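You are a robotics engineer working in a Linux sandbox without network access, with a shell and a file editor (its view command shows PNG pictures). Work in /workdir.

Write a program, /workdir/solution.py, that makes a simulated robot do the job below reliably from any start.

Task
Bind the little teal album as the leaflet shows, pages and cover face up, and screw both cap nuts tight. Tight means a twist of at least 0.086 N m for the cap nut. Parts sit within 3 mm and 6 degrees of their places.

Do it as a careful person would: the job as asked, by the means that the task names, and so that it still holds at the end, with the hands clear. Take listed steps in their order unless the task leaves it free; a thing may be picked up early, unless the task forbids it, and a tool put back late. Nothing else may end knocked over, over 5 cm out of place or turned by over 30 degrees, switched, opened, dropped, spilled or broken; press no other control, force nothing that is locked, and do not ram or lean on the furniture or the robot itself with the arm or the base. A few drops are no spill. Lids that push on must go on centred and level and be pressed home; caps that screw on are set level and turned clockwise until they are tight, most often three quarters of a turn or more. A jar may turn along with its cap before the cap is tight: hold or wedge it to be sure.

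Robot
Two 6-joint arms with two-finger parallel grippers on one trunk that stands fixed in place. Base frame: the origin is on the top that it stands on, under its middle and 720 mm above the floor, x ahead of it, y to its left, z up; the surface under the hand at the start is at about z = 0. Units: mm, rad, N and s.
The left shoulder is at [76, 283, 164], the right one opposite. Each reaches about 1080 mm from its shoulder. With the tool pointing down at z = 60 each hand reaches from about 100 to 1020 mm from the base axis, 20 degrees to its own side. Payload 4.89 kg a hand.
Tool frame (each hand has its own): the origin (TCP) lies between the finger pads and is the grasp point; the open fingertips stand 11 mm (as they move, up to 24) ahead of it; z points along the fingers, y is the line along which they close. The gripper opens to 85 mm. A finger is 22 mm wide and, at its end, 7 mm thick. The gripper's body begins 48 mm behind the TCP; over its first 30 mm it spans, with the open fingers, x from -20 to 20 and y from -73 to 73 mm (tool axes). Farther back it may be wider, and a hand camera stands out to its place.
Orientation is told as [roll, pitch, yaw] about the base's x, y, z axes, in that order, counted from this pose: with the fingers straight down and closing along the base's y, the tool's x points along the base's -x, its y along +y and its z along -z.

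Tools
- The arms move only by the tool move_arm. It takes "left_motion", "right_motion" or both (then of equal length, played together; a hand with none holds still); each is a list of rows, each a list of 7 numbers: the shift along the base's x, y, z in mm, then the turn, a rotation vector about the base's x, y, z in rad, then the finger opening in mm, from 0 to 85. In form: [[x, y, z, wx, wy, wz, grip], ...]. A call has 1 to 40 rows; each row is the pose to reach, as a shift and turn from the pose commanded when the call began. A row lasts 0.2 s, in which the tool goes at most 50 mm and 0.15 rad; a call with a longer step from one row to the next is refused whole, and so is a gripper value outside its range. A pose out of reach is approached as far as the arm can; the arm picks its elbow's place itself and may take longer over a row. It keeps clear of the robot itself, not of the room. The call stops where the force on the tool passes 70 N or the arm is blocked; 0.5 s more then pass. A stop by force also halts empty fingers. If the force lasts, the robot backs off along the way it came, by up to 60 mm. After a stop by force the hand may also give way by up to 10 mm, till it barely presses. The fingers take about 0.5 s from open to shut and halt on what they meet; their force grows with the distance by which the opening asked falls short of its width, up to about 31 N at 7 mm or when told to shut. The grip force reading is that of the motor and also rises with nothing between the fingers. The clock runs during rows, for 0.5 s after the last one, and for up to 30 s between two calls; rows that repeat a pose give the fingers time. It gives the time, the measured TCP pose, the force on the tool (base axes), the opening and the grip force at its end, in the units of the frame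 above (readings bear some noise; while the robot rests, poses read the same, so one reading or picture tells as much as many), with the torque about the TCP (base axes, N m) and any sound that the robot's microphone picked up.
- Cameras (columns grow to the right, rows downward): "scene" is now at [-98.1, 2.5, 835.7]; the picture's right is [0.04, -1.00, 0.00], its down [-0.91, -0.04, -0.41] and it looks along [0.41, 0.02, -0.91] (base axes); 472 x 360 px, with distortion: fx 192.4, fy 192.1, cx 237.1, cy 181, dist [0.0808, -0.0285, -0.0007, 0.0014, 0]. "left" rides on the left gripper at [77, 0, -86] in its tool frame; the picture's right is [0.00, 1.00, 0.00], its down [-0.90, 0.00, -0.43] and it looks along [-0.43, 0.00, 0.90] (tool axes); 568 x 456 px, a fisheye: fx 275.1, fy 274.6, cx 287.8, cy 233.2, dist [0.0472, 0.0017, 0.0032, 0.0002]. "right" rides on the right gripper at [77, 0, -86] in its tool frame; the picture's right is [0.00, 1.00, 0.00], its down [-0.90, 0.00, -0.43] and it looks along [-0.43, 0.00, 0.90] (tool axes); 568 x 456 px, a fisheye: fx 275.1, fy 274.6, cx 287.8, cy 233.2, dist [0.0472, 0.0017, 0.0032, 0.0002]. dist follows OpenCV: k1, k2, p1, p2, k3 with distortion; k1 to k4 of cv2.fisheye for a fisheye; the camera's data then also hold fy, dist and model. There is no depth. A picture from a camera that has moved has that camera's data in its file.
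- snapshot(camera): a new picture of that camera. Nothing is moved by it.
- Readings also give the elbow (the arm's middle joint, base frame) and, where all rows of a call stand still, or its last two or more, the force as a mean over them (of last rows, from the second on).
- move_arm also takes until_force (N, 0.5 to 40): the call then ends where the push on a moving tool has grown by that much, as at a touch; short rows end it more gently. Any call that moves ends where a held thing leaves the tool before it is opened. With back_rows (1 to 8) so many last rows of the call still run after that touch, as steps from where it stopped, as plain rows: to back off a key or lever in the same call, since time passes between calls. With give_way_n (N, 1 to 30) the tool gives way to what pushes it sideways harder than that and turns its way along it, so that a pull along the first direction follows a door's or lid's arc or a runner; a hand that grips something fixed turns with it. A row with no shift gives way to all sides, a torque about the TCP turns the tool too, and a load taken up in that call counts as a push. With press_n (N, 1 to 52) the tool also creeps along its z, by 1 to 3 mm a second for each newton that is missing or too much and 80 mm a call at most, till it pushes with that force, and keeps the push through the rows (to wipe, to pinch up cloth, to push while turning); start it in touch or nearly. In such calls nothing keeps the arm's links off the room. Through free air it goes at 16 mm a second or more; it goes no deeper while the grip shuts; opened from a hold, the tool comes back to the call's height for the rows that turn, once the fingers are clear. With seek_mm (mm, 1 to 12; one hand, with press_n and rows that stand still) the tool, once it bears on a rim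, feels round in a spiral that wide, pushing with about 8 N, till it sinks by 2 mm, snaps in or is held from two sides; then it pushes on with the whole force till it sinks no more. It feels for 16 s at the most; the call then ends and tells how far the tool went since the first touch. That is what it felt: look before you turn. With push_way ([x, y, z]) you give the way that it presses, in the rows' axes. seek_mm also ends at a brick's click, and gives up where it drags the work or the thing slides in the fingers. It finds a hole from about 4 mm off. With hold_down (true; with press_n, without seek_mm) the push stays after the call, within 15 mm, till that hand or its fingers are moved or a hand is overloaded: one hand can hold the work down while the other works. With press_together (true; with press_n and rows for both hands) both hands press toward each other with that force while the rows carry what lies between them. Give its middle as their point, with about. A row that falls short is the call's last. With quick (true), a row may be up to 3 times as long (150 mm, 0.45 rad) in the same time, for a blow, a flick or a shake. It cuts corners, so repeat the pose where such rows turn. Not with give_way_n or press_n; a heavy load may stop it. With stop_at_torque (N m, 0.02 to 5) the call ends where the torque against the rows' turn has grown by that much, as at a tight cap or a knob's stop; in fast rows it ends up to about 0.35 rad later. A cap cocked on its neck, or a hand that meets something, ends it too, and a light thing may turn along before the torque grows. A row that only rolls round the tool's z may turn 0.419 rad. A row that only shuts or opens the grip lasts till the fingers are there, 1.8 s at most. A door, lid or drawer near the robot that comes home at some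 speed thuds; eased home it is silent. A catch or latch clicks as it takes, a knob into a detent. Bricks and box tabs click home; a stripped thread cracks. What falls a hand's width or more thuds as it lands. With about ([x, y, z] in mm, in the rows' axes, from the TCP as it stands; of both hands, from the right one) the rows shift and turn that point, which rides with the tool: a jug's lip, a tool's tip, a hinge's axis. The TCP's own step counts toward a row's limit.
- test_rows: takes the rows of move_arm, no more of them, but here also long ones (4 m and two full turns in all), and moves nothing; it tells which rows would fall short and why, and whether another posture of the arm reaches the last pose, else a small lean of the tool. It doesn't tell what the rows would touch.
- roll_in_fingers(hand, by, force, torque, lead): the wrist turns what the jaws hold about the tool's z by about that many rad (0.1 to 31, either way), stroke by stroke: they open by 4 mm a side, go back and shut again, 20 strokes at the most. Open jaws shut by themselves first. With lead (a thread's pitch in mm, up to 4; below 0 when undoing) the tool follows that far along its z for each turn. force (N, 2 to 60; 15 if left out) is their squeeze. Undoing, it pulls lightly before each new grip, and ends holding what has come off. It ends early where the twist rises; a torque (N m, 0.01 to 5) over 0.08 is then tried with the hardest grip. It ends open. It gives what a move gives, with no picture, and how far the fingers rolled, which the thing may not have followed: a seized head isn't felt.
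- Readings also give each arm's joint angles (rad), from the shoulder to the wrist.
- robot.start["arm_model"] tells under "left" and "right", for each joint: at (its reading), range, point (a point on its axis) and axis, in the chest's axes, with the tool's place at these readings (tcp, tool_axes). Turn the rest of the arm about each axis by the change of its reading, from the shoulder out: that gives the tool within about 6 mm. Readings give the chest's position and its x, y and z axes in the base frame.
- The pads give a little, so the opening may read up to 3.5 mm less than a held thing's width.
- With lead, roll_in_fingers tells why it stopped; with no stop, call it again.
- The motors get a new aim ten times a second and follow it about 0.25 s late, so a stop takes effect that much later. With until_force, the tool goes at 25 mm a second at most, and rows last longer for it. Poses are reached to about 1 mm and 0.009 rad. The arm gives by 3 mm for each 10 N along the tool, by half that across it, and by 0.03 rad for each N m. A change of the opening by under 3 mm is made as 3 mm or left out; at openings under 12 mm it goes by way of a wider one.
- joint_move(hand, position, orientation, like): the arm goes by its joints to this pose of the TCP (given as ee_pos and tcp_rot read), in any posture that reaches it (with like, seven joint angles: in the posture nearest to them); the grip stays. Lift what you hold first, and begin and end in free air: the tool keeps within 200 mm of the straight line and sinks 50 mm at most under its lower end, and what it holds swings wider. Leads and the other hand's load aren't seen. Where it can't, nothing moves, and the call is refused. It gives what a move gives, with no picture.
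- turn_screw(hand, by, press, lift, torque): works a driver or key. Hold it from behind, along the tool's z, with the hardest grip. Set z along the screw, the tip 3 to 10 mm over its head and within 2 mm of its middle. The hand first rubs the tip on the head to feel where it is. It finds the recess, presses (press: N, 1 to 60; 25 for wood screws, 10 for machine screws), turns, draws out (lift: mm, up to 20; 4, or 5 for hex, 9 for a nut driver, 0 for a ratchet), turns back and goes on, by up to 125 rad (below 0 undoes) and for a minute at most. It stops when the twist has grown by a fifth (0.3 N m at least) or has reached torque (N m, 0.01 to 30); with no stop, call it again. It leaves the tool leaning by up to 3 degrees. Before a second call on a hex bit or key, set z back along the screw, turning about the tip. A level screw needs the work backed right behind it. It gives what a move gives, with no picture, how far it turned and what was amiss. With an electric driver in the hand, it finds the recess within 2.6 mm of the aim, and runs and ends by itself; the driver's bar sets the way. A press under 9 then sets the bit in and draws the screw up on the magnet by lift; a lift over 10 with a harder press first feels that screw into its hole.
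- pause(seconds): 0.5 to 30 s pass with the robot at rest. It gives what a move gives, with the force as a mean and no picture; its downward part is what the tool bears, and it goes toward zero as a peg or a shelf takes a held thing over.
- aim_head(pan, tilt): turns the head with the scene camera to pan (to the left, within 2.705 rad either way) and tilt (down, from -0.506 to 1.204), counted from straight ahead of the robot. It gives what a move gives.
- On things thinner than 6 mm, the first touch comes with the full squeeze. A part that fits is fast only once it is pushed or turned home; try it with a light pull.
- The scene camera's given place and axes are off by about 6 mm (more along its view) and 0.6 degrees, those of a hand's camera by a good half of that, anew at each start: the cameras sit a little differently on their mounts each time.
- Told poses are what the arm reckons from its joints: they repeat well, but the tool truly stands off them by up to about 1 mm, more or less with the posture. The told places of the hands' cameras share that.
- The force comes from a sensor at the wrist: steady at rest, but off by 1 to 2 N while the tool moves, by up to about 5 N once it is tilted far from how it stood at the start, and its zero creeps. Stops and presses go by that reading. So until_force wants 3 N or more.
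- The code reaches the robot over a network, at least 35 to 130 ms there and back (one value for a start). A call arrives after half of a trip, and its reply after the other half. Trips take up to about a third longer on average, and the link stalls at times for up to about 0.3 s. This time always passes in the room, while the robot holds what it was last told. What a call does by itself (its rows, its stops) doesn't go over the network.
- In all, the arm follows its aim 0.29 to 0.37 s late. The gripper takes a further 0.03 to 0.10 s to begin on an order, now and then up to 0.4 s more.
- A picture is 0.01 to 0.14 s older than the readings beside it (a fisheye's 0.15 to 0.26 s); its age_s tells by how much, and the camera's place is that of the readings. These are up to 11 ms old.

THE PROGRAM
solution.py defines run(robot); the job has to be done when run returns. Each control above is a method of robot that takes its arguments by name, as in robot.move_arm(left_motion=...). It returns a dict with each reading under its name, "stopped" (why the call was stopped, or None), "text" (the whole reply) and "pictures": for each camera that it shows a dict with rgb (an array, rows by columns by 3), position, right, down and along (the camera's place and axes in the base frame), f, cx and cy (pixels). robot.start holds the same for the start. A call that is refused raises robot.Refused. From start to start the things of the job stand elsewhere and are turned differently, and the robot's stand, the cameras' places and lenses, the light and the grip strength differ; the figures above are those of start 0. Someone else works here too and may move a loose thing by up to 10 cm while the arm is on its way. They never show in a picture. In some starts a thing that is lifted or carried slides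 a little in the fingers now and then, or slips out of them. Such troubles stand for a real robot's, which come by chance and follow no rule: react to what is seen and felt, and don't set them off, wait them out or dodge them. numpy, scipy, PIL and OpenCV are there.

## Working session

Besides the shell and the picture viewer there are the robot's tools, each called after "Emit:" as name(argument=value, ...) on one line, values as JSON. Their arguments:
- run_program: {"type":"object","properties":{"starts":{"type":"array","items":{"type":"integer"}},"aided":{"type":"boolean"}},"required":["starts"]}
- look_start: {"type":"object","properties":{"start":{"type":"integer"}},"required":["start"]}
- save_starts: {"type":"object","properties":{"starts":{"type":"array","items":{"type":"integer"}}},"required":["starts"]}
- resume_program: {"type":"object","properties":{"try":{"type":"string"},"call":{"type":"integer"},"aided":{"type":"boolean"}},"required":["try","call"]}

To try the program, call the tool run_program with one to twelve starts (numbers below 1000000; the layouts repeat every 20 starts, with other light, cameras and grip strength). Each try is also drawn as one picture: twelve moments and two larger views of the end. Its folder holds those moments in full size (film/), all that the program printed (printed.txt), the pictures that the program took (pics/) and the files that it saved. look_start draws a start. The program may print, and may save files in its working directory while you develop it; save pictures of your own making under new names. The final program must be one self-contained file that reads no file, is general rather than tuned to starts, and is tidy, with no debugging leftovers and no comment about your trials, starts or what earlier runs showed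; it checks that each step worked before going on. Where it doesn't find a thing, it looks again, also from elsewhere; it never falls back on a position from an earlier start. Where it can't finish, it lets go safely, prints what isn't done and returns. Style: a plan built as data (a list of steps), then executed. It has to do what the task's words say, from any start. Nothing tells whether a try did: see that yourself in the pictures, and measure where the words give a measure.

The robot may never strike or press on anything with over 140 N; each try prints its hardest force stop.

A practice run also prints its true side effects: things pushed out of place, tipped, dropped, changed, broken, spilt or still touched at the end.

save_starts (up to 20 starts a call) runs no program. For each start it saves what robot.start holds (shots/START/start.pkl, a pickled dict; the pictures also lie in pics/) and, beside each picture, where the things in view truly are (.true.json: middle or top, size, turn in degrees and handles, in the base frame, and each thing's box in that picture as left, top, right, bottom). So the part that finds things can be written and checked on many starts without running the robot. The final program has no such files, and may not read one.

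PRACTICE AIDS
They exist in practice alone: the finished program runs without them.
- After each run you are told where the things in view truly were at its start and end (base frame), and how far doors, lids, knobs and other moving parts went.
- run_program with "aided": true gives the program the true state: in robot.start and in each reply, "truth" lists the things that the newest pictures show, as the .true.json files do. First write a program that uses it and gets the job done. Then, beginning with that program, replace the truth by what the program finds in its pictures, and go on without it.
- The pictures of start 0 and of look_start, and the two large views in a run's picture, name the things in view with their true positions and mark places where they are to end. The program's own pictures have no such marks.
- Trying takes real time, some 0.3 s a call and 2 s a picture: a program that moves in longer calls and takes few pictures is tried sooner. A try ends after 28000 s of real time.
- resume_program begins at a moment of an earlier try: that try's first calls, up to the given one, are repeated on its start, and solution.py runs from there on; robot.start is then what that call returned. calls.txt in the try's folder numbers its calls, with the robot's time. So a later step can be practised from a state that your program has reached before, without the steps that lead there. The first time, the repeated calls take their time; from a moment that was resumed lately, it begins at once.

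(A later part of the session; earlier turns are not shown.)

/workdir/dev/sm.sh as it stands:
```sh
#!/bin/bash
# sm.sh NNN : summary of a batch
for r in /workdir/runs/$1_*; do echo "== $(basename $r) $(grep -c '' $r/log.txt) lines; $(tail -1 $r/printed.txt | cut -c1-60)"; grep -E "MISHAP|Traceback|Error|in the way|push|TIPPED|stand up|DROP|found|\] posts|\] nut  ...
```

Emit:
run_program(starts=[88,89,90,91,92,93,94,95,96,97], aided=true)

```text
start 88: the program ran to its end; ended at 872 s after 344 calls; force stops 0; side effects: none; picture: runs/045_start88/film.png
truly, at the start (base frame, mm): yellow album page middle [350.0, -283.0, 16.0], turned 132.0 degrees; spacer strip middle [314.0, 141.0, 8.0], turned 95.0 degrees; pink album page middle [446.0, 335.0, 13.0], turned -31.0 degrees; spacer strip middle [318.0, -472.0, 18.0], turned 82.0 degrees; cream album page middle [395.0, 105.0, 17.0], turned -91.0 degrees; front cover middle [290.0, -395.0, 18.0], turned -88.0 degrees; cap nut middle [469.0, -310.0, 9.0], turned 80.0 degrees; cap nut middle [419.0, -378.0, 12.0], turned 61.0 degrees; album leaflet middle [570.0, -65.0, 133.0], turned -90.0 degrees; iron heat dial middle [820.0, 45.0, 238.0], turned to 0.0 degrees (shut 0.0, open 270.0); iron middle [820.0, 60.0, 235.0], turned -90.0 degrees; quilt square middle [818.0, -382.0, 160.0], its own corners [[973.0, -210.0, 160.0], [669.0, -228.0, 163.0], [674.0, -534.0, 161.0], [977.0, -518.0, 167.0]], 100% lying open; album project board middle [340.0, -65.0, 8.0], turned -90.0 degrees; ironing board middle [820.0, -350.0, -281.0], turned -90.0 degrees; back cover middle [300.0, -65.0, 20.0], turned -90.0 degrees
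truly, at the end (base frame, mm): yellow album page middle [300.0, -66.0, 11.0], turned -90.0 degrees; pink album page middle [300.0, -66.0, 17.0], turned -90.0 degrees; front cover middle [300.0, -66.0, 23.0], turned -90.0 degrees; cap nut middle [320.0, -106.0, 30.0], turned -31.0 degrees; cap nut middle [319.0, -26.0, 30.0], turned 89.0 degrees; album leaflet middle [570.0, -65.0, 133.0], turned -90.0 degrees
truly, parts that move: iron heat dial turns from 0 (shut) to 270 (open) degrees: 0 at the start, 0 to 0 on the way, 0 at the end
The album is bound.

start 89: the program ran to its end; ended at 798 s after 319 calls; force stops 0; side effects: none; picture: runs/045_start89/film.png
truly, at the start (base frame, mm): yellow album page middle [386.0, -163.0, 15.0], turned -9.0 degrees; spacer strip middle [439.0, 363.0, 12.0], turned -66.0 degrees; pink album page middle [229.0, 201.0, 9.0], turned 107.0 degrees; spacer strip middle [266.0, -99.0, 8.0], turned 146.0 degrees; cream album page middle [395.0, 205.0, 17.0], turned -91.0 degrees; front cover middle [290.0, -295.0, 18.0], turned -88.0 degrees; cap nut middle [238.0, -114.0, 12.0], turned -167.0 degrees; cap nut middle [230.0, 25.0, 12.0], turned -139.0 degrees; album leaflet middle [570.0, 35.0, 133.0], turned -90.0 degrees; quilt square middle [818.0, -282.0, 160.0], its own corners [[973.0, -110.0, 160.0], [669.0, -128.0, 163.0], [674.0, -434.0, 161.0], [977.0, -418.0, 167.0]], 100% lying open; ironing board middle [820.0, -250.0, -281.0], turned -90.0 degrees; iron heat dial middle [820.0, 145.0, 238.0], turned to 0.0 degrees (shut 0.0, open 270.0); iron middle [820.0, 160.0, 235.0], turned -90.0 degrees; album project board middle [340.0, 35.0, 8.0], turned -90.0 degrees; back cover middle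 [300.0, 35.0, 20.0], turned -90.0 degrees
truly, at the end (base frame, mm): yellow album page middle [300.0, 35.0, 11.0], turned -90.0 degrees; pink album page middle [301.0, 34.0, 17.0], turned -90.0 degrees; front cover middle [300.0, 35.0, 23.0], turned -90.0 degrees; cap nut middle [320.0, -5.0, 30.0], turned 159.0 degrees; cap nut middle [320.0, 75.0, 30.0], turned -179.0 degrees
truly, parts that move: iron heat dial turns from 0 (shut) to 270 (open) degrees: 0 at the start, 0 to 0 on the way, 0 at the end
The album is bound.

start 90: the program ran to its end; ended at 832 s after 341 calls; force stops 0; side effects: none; picture: runs/045_start90/film.png
truly, at the start (base frame, mm): yellow album page middle [340.0, -255.0, 9.0], turned 53.0 degrees; spacer strip middle [210.0, 41.0, 7.0], turned 4.0 degrees; pink album page middle [461.0, 312.0, 8.0], turned 23.0 degrees; spacer strip middle [399.0, -452.0, 17.0], turned -166.0 degrees; cream album page middle [395.0, 105.0, 17.0], turned -91.0 degrees; front cover middle [290.0, -395.0, 18.0], turned -88.0 degrees; cap nut middle [213.0, -165.0, 9.0], turned 152.0 degrees; cap nut middle [397.0, -501.0, 12.0], turned 139.0 degrees; album leaflet middle [570.0, -65.0, 133.0], turned -90.0 degrees; iron heat dial middle [820.0, 45.0, 238.0], turned to 0.0 degrees (shut 0.0, open 270.0); iron middle [820.0, 60.0, 235.0], turned -90.0 degrees; album project board middle [340.0, -65.0, 8.0], turned -90.0 degrees; back cover middle [300.0, -65.0, 20.0], turned -90.0 degrees; quilt square middle [818.0, -382.0, 160.0], its own corners [[973.0, -210.0, 160.0], [669.0, -228.0, 163.0], [674.0, -534.0, 161.0], [977.0, -518.0, 167.0]], 100% lying open; ironing board middle [820.0, -350.0, -281.0], turned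 -90.0 degrees
truly, at the end (base frame, mm): yellow album page middle [299.0, -66.0, 12.0], turned -90.0 degrees; pink album page middle [300.0, -66.0, 17.0], turned -90.0 degrees; front cover middle [300.0, -66.0, 23.0], turned -90.0 degrees; cap nut middle [320.0, -105.0, 30.0], turned -10.0 degrees; cap nut middle [319.0, -25.0, 30.0], turned 176.0 degrees; album leaflet middle [570.0, -65.0, 133.0], turned -90.0 degrees
truly, parts that move: iron heat dial turns from 0 (shut) to 270 (open) degrees: 0 at the start, 0 to 0 on the way, 0 at the end
The album is bound.

start 91: the program ran to its end; ended at 846 s after 323 calls; force stops 0; side effects: none; picture: runs/045_start91/film.png
truly, at the start (base frame, mm): yellow album page middle [380.0, -203.0, 16.0], turned -11.0 degrees; spacer strip middle [243.0, 99.0, 8.0], turned -15.0 degrees; pink album page middle [331.0, 245.0, 14.0], turned -164.0 degrees; spacer strip middle [426.0, -344.0, 13.0], turned 96.0 degrees; cream album page middle [397.0, 56.0, 17.0], turned -116.0 degrees; front cover middle [290.0, -395.0, 18.0], turned -88.0 degrees; cap nut middle [275.0, -289.0, 12.0], turned -147.0 degrees; cap nut middle [445.0, -422.0, 12.0], turned -53.0 degrees; album leaflet middle [570.0, -65.0, 133.0], turned -90.0 degrees; quilt square middle [818.0, -382.0, 160.0], its own corners [[973.0, -210.0, 160.0], [669.0, -228.0, 163.0], [674.0, -534.0, 161.0], [977.0, -518.0, 167.0]], 100% lying open; iron heat dial middle [820.0, 45.0, 238.0], turned to 0.0 degrees (shut 0.0, open 270.0); iron middle [820.0, 60.0, 235.0], turned -90.0 degrees; ironing board middle [820.0, -350.0, -281.0], turned -90.0 degrees; album project board middle [340.0, -65.0, 8.0], turned -90.0 degrees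; back cover middle [300.0, -65.0, 20.0], turned -90.0 degrees
truly, at the end (base frame, mm): yellow album page middle [300.0, -65.0, 11.0], turned -90.0 degrees; pink album page middle [300.0, -65.0, 17.0], turned -90.0 degrees; front cover middle [300.0, -65.0, 23.0], turned -90.0 degrees; cap nut middle [320.0, -105.0, 30.0], turned -146.0 degrees; cap nut middle [319.0, -25.0, 30.0], turned -21.0 degrees; album leaflet middle [570.0, -65.0, 133.0], turned -90.0 degrees
truly, parts that move: iron heat dial turns from 0 (shut) to 270 (open) degrees: 0 at the start, 0 to 0 on the way, 0 at the end
The album is bound.

start 92: the program ran to its end; ended at 820 s after 317 calls; force stops 0; side effects: none; picture: runs/045_start92/film.png
truly, at the start (base frame, mm): yellow album page middle [417.0, -188.0, 19.0], turned -97.0 degrees; spacer strip middle [219.0, 133.0, 7.0], turned -82.0 degrees; pink album page middle [436.0, 240.0, 14.0], turned -134.0 degrees; spacer strip middle [371.0, -482.0, 8.0], turned 7.0 degrees; cream album page middle [391.0, 46.0, 16.0], turned -90.0 degrees; front cover middle [290.0, -395.0, 18.0], turned -88.0 degrees; cap nut middle [325.0, 80.0, 12.0], turned 2.0 degrees; cap nut middle [247.0, -40.0, 12.0], turned 107.0 degrees; album leaflet middle [570.0, -65.0, 133.0], turned -90.0 degrees; quilt square middle [818.0, -382.0, 160.0], its own corners [[973.0, -210.0, 160.0], [669.0, -228.0, 163.0], [674.0, -534.0, 161.0], [977.0, -518.0, 167.0]], 100% lying open; iron heat dial middle [820.0, 45.0, 238.0], turned to 0.0 degrees (shut 0.0, open 270.0); ironing board middle [820.0, -350.0, -281.0], turned -90.0 degrees; iron middle [820.0, 60.0, 235.0], turned -90.0 degrees; album project board middle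 [340.0, -65.0, 8.0], turned -90.0 degrees
truly, at the end (base frame, mm): yellow album page middle [300.0, -64.0, 11.0], turned -90.0 degrees; pink album page middle [300.0, -65.0, 17.0], turned -90.0 degrees; front cover middle [299.0, -65.0, 23.0], turned -90.0 degrees; cap nut middle [320.0, -25.0, 30.0], turned -36.0 degrees; cap nut middle [319.0, -105.0, 30.0], turned 58.0 degrees; album leaflet middle [570.0, -65.0, 133.0], turned -90.0 degrees
truly, parts that move: iron heat dial turns from 0 (shut) to 270 (open) degrees: 0 at the start, 0 to 0 on the way, 0 at the end
The album is bound.

start 93: the program ran to its end; ended at 936 s after 410 calls; force stops 0; side effects: none; picture: runs/045_start93/film.png
truly, at the start (base frame, mm): yellow album page middle [375.0, -196.0, 17.0], turned -162.0 degrees; spacer strip middle [375.0, 297.0, 15.0], turned 81.0 degrees; pink album page middle [208.0, 149.0, 8.0], turned 45.0 degrees; spacer strip middle [433.0, -435.0, 8.0], turned 89.0 degrees; cream album page middle [403.0, 27.0, 15.0], turned 113.0 degrees; front cover middle [290.0, -395.0, 18.0], turned -88.0 degrees; cap nut middle [223.0, -46.0, 12.0], turned 52.0 degrees; cap nut middle [226.0, -299.0, 12.0], turned 55.0 degrees; album leaflet middle [570.0, -65.0, 133.0], turned -90.0 degrees; iron heat dial middle [820.0, 45.0, 238.0], turned to 0.0 degrees (shut 0.0, open 270.0); album project board middle [340.0, -65.0, 8.0], turned -90.0 degrees; iron middle [820.0, 60.0, 235.0], turned -90.0 degrees; quilt square middle [818.0, -382.0, 160.0], its own corners [[973.0, -210.0, 160.0], [669.0, -228.0, 163.0], [674.0, -534.0, 161.0], [977.0, -518.0, 167.0]], 100% lying open; back cover middle [300.0, -65.0, 20.0], turned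 -90.0 degrees; ironing board middle [820.0, -350.0, -281.0], turned -90.0 degrees
truly, at the end (base frame, mm): yellow album page middle [300.0, -65.0, 11.0], turned -90.0 degrees; pink album page middle [300.0, -66.0, 17.0], turned -90.0 degrees; front cover middle [300.0, -65.0, 23.0], turned -90.0 degrees; cap nut middle [319.0, -25.0, 30.0], turned 23.0 degrees; cap nut middle [320.0, -105.0, 30.0], turned -58.0 degrees; album leaflet middle [570.0, -65.0, 133.0], turned -90.0 degrees
truly, parts that move: iron heat dial turns from 0 (shut) to 270 (open) degrees: 0 at the start, 0 to 0 on the way, 0 at the end
The album is bound.

start 94: the program ran to its end; ended at 858 s after 335 calls; force stops 0; side effects: none; picture: runs/045_start94/film.png
truly, at the start (base frame, mm): yellow album page middle [386.0, -287.0, 19.0], turned -93.0 degrees; spacer strip middle [394.0, 194.0, 18.0], turned 127.0 degrees; pink album page middle [393.0, 373.0, 9.0], turned 23.0 degrees; spacer strip middle [240.0, -237.0, 8.0], turned 2.0 degrees; cream album page middle [395.0, -6.0, 13.0], turned 67.0 degrees; front cover middle [290.0, -395.0, 18.0], turned -88.0 degrees; cap nut middle [222.0, -78.0, 12.0], turned 135.0 degrees; cap nut middle [466.0, -460.0, 9.0], turned -56.0 degrees; album leaflet middle [570.0, -65.0, 133.0], turned -90.0 degrees; quilt square middle [818.0, -382.0, 160.0], its own corners [[973.0, -210.0, 160.0], [669.0, -228.0, 163.0], [674.0, -534.0, 161.0], [977.0, -518.0, 167.0]], 100% lying open; iron heat dial middle [820.0, 45.0, 238.0], turned to 0.0 degrees (shut 0.0, open 270.0); iron middle [820.0, 60.0, 235.0], turned -90.0 degrees; ironing board middle [820.0, -350.0, -281.0], turned -90.0 degrees; album project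 board middle [340.0, -65.0, 8.0], turned -90.0 degrees; back cover middle [300.0, -65.0, 20.0], turned -90.0 degrees
truly, at the end (base frame, mm): yellow album page middle [300.0, -66.0, 11.0], turned -91.0 degrees; pink album page middle [301.0, -65.0, 17.0], turned -90.0 degrees; front cover middle [301.0, -65.0, 23.0], turned -91.0 degrees; cap nut middle [320.0, -26.0, 30.0], turned 106.0 degrees; cap nut middle [320.0, -106.0, 30.0], turned -82.0 degrees; album leaflet middle [570.0, -65.0, 133.0], turned -90.0 degrees
truly, parts that move: iron heat dial turns from 0 (shut) to 270 (open) degrees: 0 at the start, 0 to 0 on the way, 0 at the end
The album is bound.

start 95: the program ran to its end; ended at 1024 s after 422 calls; force stops 0; side effects: none; picture: runs/045_start95/film.png
truly, at the start (base frame, mm): yellow album page middle [374.0, -158.0, 15.0], turned -39.0 degrees; spacer strip middle [291.0, 205.0, 18.0], turned 64.0 degrees; pink album page middle [418.0, 349.0, 14.0], turned -180.0 degrees; spacer strip middle [215.0, -249.0, 12.0], turned 134.0 degrees; cream album page middle [378.0, 183.0, 15.0], turned 32.0 degrees; front cover middle [290.0, -345.0, 18.0], turned -88.0 degrees; cap nut middle [247.0, -134.0, 12.0], turned -79.0 degrees; cap nut middle [246.0, 1.0, 12.0], turned -134.0 degrees; album leaflet middle [570.0, -15.0, 133.0], turned -90.0 degrees; iron heat dial middle [820.0, 95.0, 238.0], turned to 0.0 degrees (shut 0.0, open 270.0); iron middle [820.0, 110.0, 235.0], turned -90.0 degrees; quilt square middle [818.0, -332.0, 160.0], its own corners [[973.0, -160.0, 160.0], [669.0, -178.0, 163.0], [674.0, -484.0, 161.0], [977.0, -468.0, 167.0]], 100% lying open; album project board middle [340.0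, -15.0, 8.0], turned -90.0 degrees; ironing board middle [820.0, -300.0, -281.0], turned -90.0 degrees; back cover middle [300.0, -15.0, 20.0], turned -90.0 degrees
truly, at the end (base frame, mm): yellow album page middle [300.0, -15.0, 12.0], turned -91.0 degrees; pink album page middle [300.0, -15.0, 17.0], turned -91.0 degrees; front cover middle [300.0, -15.0, 23.0], turned -91.0 degrees; cap nut middle [320.0, -55.0, 30.0], turned 101.0 degrees; cap nut middle [320.0, 25.0, 30.0], turned -162.0 degrees
truly, parts that move: iron heat dial turns from 0 (shut) to 270 (open) degrees: 0 at the start, 0 to 0 on the way, 0 at the end
The album is bound.

start 96: the program ran to its end; ended at 865 s after 333 calls; force stops 0; side effects: none; picture: runs/045_start96/film.png
truly, at the start (base frame, mm): yellow album page middle [347.0, -206.0, 16.0], turned 91.0 degrees; spacer strip middle [284.0, 141.0, 8.0], turned -76.0 degrees; pink album page middle [385.0, 389.0, 14.0], turned 128.0 degrees; spacer strip middle [411.0, -418.0, 7.0], turned 8.0 degrees; cream album page middle [345.0, 155.0, 17.0], turned -91.0 degrees; front cover middle [240.0, -345.0, 18.0], turned -88.0 degrees; cap nut middle [310.0, -303.0, 12.0], turned 173.0 degrees; cap nut middle [302.0, -345.0, 12.0], turned 111.0 degrees; album leaflet middle [529.0, 57.0, 133.0], turned -90.0 degrees; iron heat dial middle [770.0, 95.0, 238.0], turned to 0.0 degrees (shut 0.0, open 270.0); iron middle [770.0, 110.0, 235.0], turned -90.0 degrees; quilt square middle [768.0, -332.0, 160.0], its own corners [[923.0, -160.0, 160.0], [619.0, -178.0, 163.0], [624.0, -484.0, 161.0], [927.0, -468.0, 167.0]], 100% lying open; ironing board middle [770.0, -300.0, -281.0], turned -90.0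 degrees; album project board middle [290.0, -15.0, 8.0], turned -90.0 degrees; back cover middle [250.0, -15.0, 20.0], turned -90.0 degrees
truly, at the end (base frame, mm): yellow album page middle [250.0, -15.0, 12.0], turned -90.0 degrees; pink album page middle [250.0, -15.0, 17.0], turned -90.0 degrees; front cover middle [250.0, -15.0, 23.0], turned -89.0 degrees; cap nut middle [270.0, 25.0, 30.0], turned -173.0 degrees; cap nut middle [270.0, -55.0, 30.0], turned 119.0 degrees; quilt square middle [768.0, -332.0, 160.0], its own corners [[923.0, -160.0, 160.0], [619.0, -178.0, 163.0], [624.0, -484.0, 161.0], [927.0, -468.0, 167.0]], 100% lying open; album leaflet middle [529.0, 57.0, 133.0], turned -90.0 degrees
truly, parts that move: iron heat dial turns from 0 (shut) to 270 (open) degrees: 0 at the start, 0 to 0 on the way, 0 at the end
The album is bound.

start 97: the program ran to its end; ended at 1063 s after 464 calls; force stops 0; side effects: none; picture: runs/045_start97/film.png
truly, at the start (base frame, mm): yellow album page middle [362.0, -238.0, 14.0], turned -29.0 degrees; spacer strip middle [409.0, 178.0, 8.0], turned 4.0 degrees; pink album page middle [426.0, 256.0, 15.0], turned 28.0 degrees; spacer strip middle [327.0, -436.0, 19.0], turned -118.0 degrees; cream album page middle [343.0, 91.0, 12.0], turned 63.0 degrees; front cover middle [290.0, -395.0, 18.0], turned -88.0 degrees; cap nut middle [228.0, 26.0, 12.0], turned -76.0 degrees; cap nut middle [213.0, -139.0, 9.0], turned -54.0 degrees; album leaflet middle [570.0, -65.0, 133.0], turned -90.0 degrees; iron heat dial middle [820.0, 45.0, 238.0], turned to 0.0 degrees (shut 0.0, open 270.0); iron middle [820.0, 60.0, 235.0], turned -90.0 degrees; album project board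 middle [340.0, -65.0, 8.0], turned -90.0 degrees; quilt square middle [818.0, -382.0, 160.0], its own corners [[973.0, -210.0, 160.0], [669.0, -227.0, 163.0], [674.0, -534.0, 161.0], [977.0, -518.0, 167.0]], 100% lying open; back cover middle [300.0, -65.0, 20.0], turned -90.0 degrees; ironing board middle [820.0, -350.0, -281.0], turned -90.0 degrees
truly, at the end (base frame, mm): yellow album page middle [301.0, -64.0, 11.0], turned -90.0 degrees; pink album page middle [301.0, -64.0, 17.0], turned -90.0 degrees; front cover middle [301.0, -64.0, 23.0], turned -90.0 degrees; cap nut middle [320.0, -24.0, 30.0], turned -122.0 degrees; cap nut middle [321.0, -104.0, 30.0], turned 147.0 degrees; album leaflet middle [570.0, -65.0, 133.0], turned -90.0 degrees
truly, parts that move: iron heat dial turns from 0 (shut) to 270 (open) degrees: 0 at the start, 0 to 0 on the way, 0 at the end
The album is bound.
```

```bash
cd /workdir && ls && cat build.sh && dev/sm.sh 045 2>&1 | head -120
```

```text
a.png
b.png
build.sh
c.png
dev
lay.py
m.png
m1.png
m2.png
pics
runs
shots
solution.py
src
start0
#!/bin/bash
# build.sh dev | final
cd /workdir
if [ "$1" = final ]; then cat src/*.py | grep -v '#DEV$' > solution.py; else cat src/*.py dev/hook.py > solution.py; fi
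python3 -c "import ast;ast.parse(open('solution.py').read())" && wc -l solution.py
== 045_start88 201 lines; The album is bound.
[16] found yellow page [ 349.37 -283.15 16.27] hd 132.21 lean [-0.3 -6.8] 1.0
[16] found spacer strip [314.99 141.03 9.97] hd 95.06 lean [0.3 0.3] 0.99
[16] found spacer strip [ 317.74 -472.34 19.44] hd 82.06 lean [14. -1.2] 0.98
[16] found pink page [447.57 334.74 12.49] hd -31.52 lean [-4.5 8.7] 0.97
[16] found cream page [395.64 104.75 19.6 ] hd -91.12 lean [-0. 0.3] 1.0
[16] found front cover [ 289.62 -395.2 19.12] hd -88.06 lean [ 0.1 -0.7] 0.72
[16] found cap nut [ 471.1 -309.24 12.3 ]  0.98
[16] found cap nut [ 419.15 -377.4 18.3 ]  0.85
[87] nut [319.65 -24.88 37.09]  0.86 over its seat 0.89
[91] MISHAP the cap nut had to be stood level first
[105] nut [ 319.99 -105.2 37.54]  0.76 over its seat 1.34
== 045_start89 180 lines; The album is bound.
[16] found yellow page [ 386.5 -163.08 15.19] hd -8.91 lean [-10. -0.2] 0.98
[16] found spacer strip [439.28 363.98 14.45] hd -66.62 lean [-0.8 12.7] 0.98
[16] found spacer strip [266.51 -99.12 9.6 ] hd 146.27 lean [-1.6 1. ] 0.98
[16] found pink page [228.83 201.72 8.71] hd 106.91 lean [ 0.1 -0.4] 1.0
[16] found cream page [395.33 205.81 19.02] hd -91.01 lean [-0.1 -0. ] 1.0
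[16] found front cover [ 290.13 -295.55 19.26] hd -88.02 lean [ 0.1 -0.6] 0.99
[16] found cap nut [ 238.2 -114.11 18.4 ]  0.94
[16] found cap nut [229.97 25.48 18.4 ]  0.91
[85] nut [319.66 74.27 37.69]  0.79 over its seat 1.39
[96] nut [319.82 -4.9 37.32]  0.8 over its seat 1.02
== 045_start90 193 lines; The album is bound.
[16] found yellow page [ 340.14 -255.54 9.09] hd 53.27 lean [ 0.2 -0. ] 0.95
[16] found spacer strip [ 399.54 -452.68 19.08] hd -166.39 lean [-1.4 8.7] 0.97
[16] found spacer strip [209.98 41.26 7.31] hd 4.41 lean [ 1.4 -4.4] 0.9
[16] found pink page [460.26 312.6 9.27] hd 23.28 lean [0.3 4.7] 0.93
[16] found cream page [394.78 105.49 18.3 ] hd -91.11 lean [-0.1 -0.1] 0.83
[16] found front cover [ 290.14 -395.85 19.29] hd -88.04 lean [-0. -0.7] 0.99
[16] found cap nut [ 398.01 -502.22 17.9 ]  0.89
[16] found cap nut [ 213.12 -165.12 11.9 ]  0.77
[83] nut [320.05 -25.44 37.28]  0.75 over its seat 0.98
[87] MISHAP the cap nut had to be stood level first
[101] nut [ 320.36 -105.12 36.93]  0.76 over its seat 0.63
== 045_start91 181 lines; The album is bound.
[16] found yellow page [ 379.73 -203.01 15.81] hd -11.14 lean [14.2 -2.9] 0.93
[16] found spacer strip [ 426.06 -344.36 14.92] hd 95.51 lean [4.9 0.4] 1.0
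[16] found spacer strip [243.35 100.15 9.24] hd -15.20 lean [-1.6 0.3] 0.98
[16] found pink page [331.15 245.94 14.36] hd -164.12 lean [-10.6 -3.4] 1.0
[16] found cream page [397.53 56.13 18.15] hd -115.99 lean [ 0.5 -0.4] 1.0
[16] found front cover [ 289.51 -395.3 18.83] hd -88.03 lean [ 0.2 -0.8] 0.98
[16] found cap nut [ 274.72 -288.69 18.1 ]  0.94
[16] found cap nut [ 445.17 -422.42 18.09]  0.92
[19] MISHAP the yellow page sits askew in the fingers
[83] nut [320.06 -25. 36.91]  0.85 over its seat 0.6
[94] nut [ 319.78 -104.97 37.81]  0.79 over its seat 1.51
== 045_start92 184 lines; The album is bound.
[16] found yellow page [ 417.07 -188.65 18.69] hd -96.90 lean [ 0.1 -0.1] 1.0
[16] found spacer strip [ 371. -482.55 9.75] hd 7.18 lean [2.9 0.3] 0.97
[16] found spacer strip [220.19 132.36 9.32] hd 98.42 lean [ -0.3 -17.1] 0.89
[16] found pink page [437.87 238.5 13.13] hd -134.18 lean [-1.9 8.4] 0.97
[16] found cream page [392.03 44.98 18.38] hd -89.80 lean [ 7.7 -0.9] 0.98
[16] found front cover [ 289.91 -395.24 19.14] hd -88.08 lean [ 0.2 -0.4] 0.97
[16] found cap nut [326.02 79.41 18.1 ]  0.95
[16] found cap nut [247.58 -40.33 18.1 ]  0.88
[83] nut [321.22 -26.1 37.66]  0.73 over its seat 1.56
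[98] nut [ 320.51 -105.71 37.16]  0.68 over its seat 1.06
== 045_start93 215 lines; The album is bound.
[16] found yellow page [ 375.32 -195.41 17.66] hd -161.70 lean [10.5 -0.5] 1.0
[16] found spacer strip [ 433.57 -434.62 10.23] hd 88.82 lean [0.1 2.9] 1.0
[16] found spacer strip [375.01 295.92 18.04] hd 80.57 lean [ 5.5 -2.9] 0.99
[16] found pink page [208.06 148.57 8.7 ] hd 44.81 lean [-0.4 -4.8] 0.99
[16] found cream page [402.22 26.43 17.7 ] hd 112.98 lean [6. 0.3] 0.99
[16] found front cover [ 290.48 -395.15 19.02] hd -87.91 lean [ 0.2 -1. ] 0.99
[16] found cap nut [ 226.75 -298.88 18.3 ]  0.98
[16] found cap nut [223.54 -46.23 18.3 ]  0.97
[45] MISHAP the right hand  row 4 (right hand): the held thing left the tool
[47] found spacer strip [ 433. -430.4 10.09] hd -88.99 lean [ 0.3 -1. ] 1.0
[58] MISHAP the fingers did not take hold of the cream page
[60] found cream page [396.42 -48.41 8.45] hd 113.97 lean [ 0.7 -0.7] 1.0
[60] MISHAP the cream page is no longer where it was
[72] MISHAP the right hand  row 5 (right hand): the held thing left the tool
[74] found front cover [ 292.25 -361.19 17.68] hd -88.10 lean [7. 0.1] 0.97
[94] nut [319.85 -24.42 36.63]  0.8 over its seat 0.43
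[98] MISHAP the cap nut had to be stood level first
[110] nut [ 320.18 -104.61 36.9 ]  0.8 over its seat 0.7
== 045_start94 186 lines; The album is bound.
[16] found yellow page [ 385.9 -287.43 18.79] hd -93.02 lean [ 0. -0.2] 1.0
[16] found spacer strip [393.29 193.19 20.39] hd 126.98 lean [ 0.8 -0.9] 0.99
[16] found spacer strip [ 240.2 -237.22 10.18] hd -178.40 lean [ 1.2 -0. ] 0.93
[16] found pink page [392.28 372.21 9.55] hd 22.88 lean [-0.7 -0.1] 0.91
[16] found cream page [394.55 -6.48 14.55] hd 67.08 lean [4.9 0.3] 1.0
[16] found front cover [ 289.72 -395.34 19.41] hd -88.00 lean [ 0.3 -0.3] 0.98
[16] found cap nut [ 468.43 -461.24 12. ]  0.97
[16] found cap nut [221.98 -78.04 18. ]  0.95
[80] nut [319.59 -25.69 38.06]  0.83 over its seat 1.76
[84] MISHAP the cap nut had to be stood level first
[97] nut [ 319.68 -105.58 36.82]  0.81 over its seat 0.52
== 045_start95 231 lines; The album is bound.
[16] found yellow page [ 373.87 -158.2 16.69] hd -38.66 lean [11.3 -9.2] 0.93
[16] found spacer strip [291.06 203.52 20.03] hd -115.81 lean [-0. -0.] 1.0
[16] found spacer strip [ 215.7 -249.33 13.23] hd -45.76 lean [-3.4 -7.8] 0.89
[16] found pink page [417.97 348.46 14.64] hd -179.91 lean [10.6 -0. ] 0.98
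[16] found cream page [377.98 181.83 16.62] hd 32.36 lean [ 7.7 -0. ] 1.0
[16] found front cover [ 290.18 -345.33 19.37] hd -87.98 lean [ 0.1 -1.2] 0.97
[16] found cap nut [246.35 -0.06 18.6 ]  0.92
[16] found cap nut [ 247.54 -133.92 18.6 ]  0.9
[39] MISHAP the pink page sits askew in the fingers
[60] MISHAP the left hand  row 6 (left hand): the held thing left the tool
[62] found cream page [363.88 154.79 8.16] hd 13.08 lean [ 0.9 -0.5] 1.0
[85] MISHAP the right hand  row 9 (right hand): the held thing left the tool
[88] nut [319.11 21.12 46.74]  0.0 over its seat 10.04
[90] nut [319.31 -58.63 46.86]  0.0 over its seat 10.15
[91] found cap nut [314.82 5.27 37.46]  0.98
[95] MISHAP the cap nut had to be stood level first
[107] nut [319.98 25.02 38.2 ]  0.81 over its seat 1.5
[119] nut [319.84 -54.77 38.2 ]  0.76 over its seat 1.5
== 045_start96 195 lines; The album is bound.
[16] found yellow page [ 347.02 -205.57 16.04] hd 91.08 lean [-5.8 0.3] 0.99
[16] found spacer strip [285.62 140.23 10.39] hd -76.45 lean [-0.5 2.9] 0.99
[16] found spacer strip [ 412. -418.21 8.77] hd 8.04 lean [2.3 5.4] 0.94
[16] found pink page [386.16 388.4 14.01] hd 127.79 lean [-6.8 9.1] 0.89
[16] found cream page [346.04 154.41 20.08] hd -91.08 lean [0.1 0.3] 0.99
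[16] found front cover [ 240.38 -344.58 18.44] hd -88.01 lean [ 0.2 -0.3] 0.99
[16] found cap nut [ 302.49 -344.47 18.5 ]  0.94
[16] found cap nut [ 310.49 -302.42 18.5 ]  0.9
[91] nut [269.79 25.68 36.59]  0.72 over its seat 0.39
[103] nut [270.36 -54.65 37.01]  0.76 over its seat 0.81
== 045_start97 275 lines; The album is bound.
```

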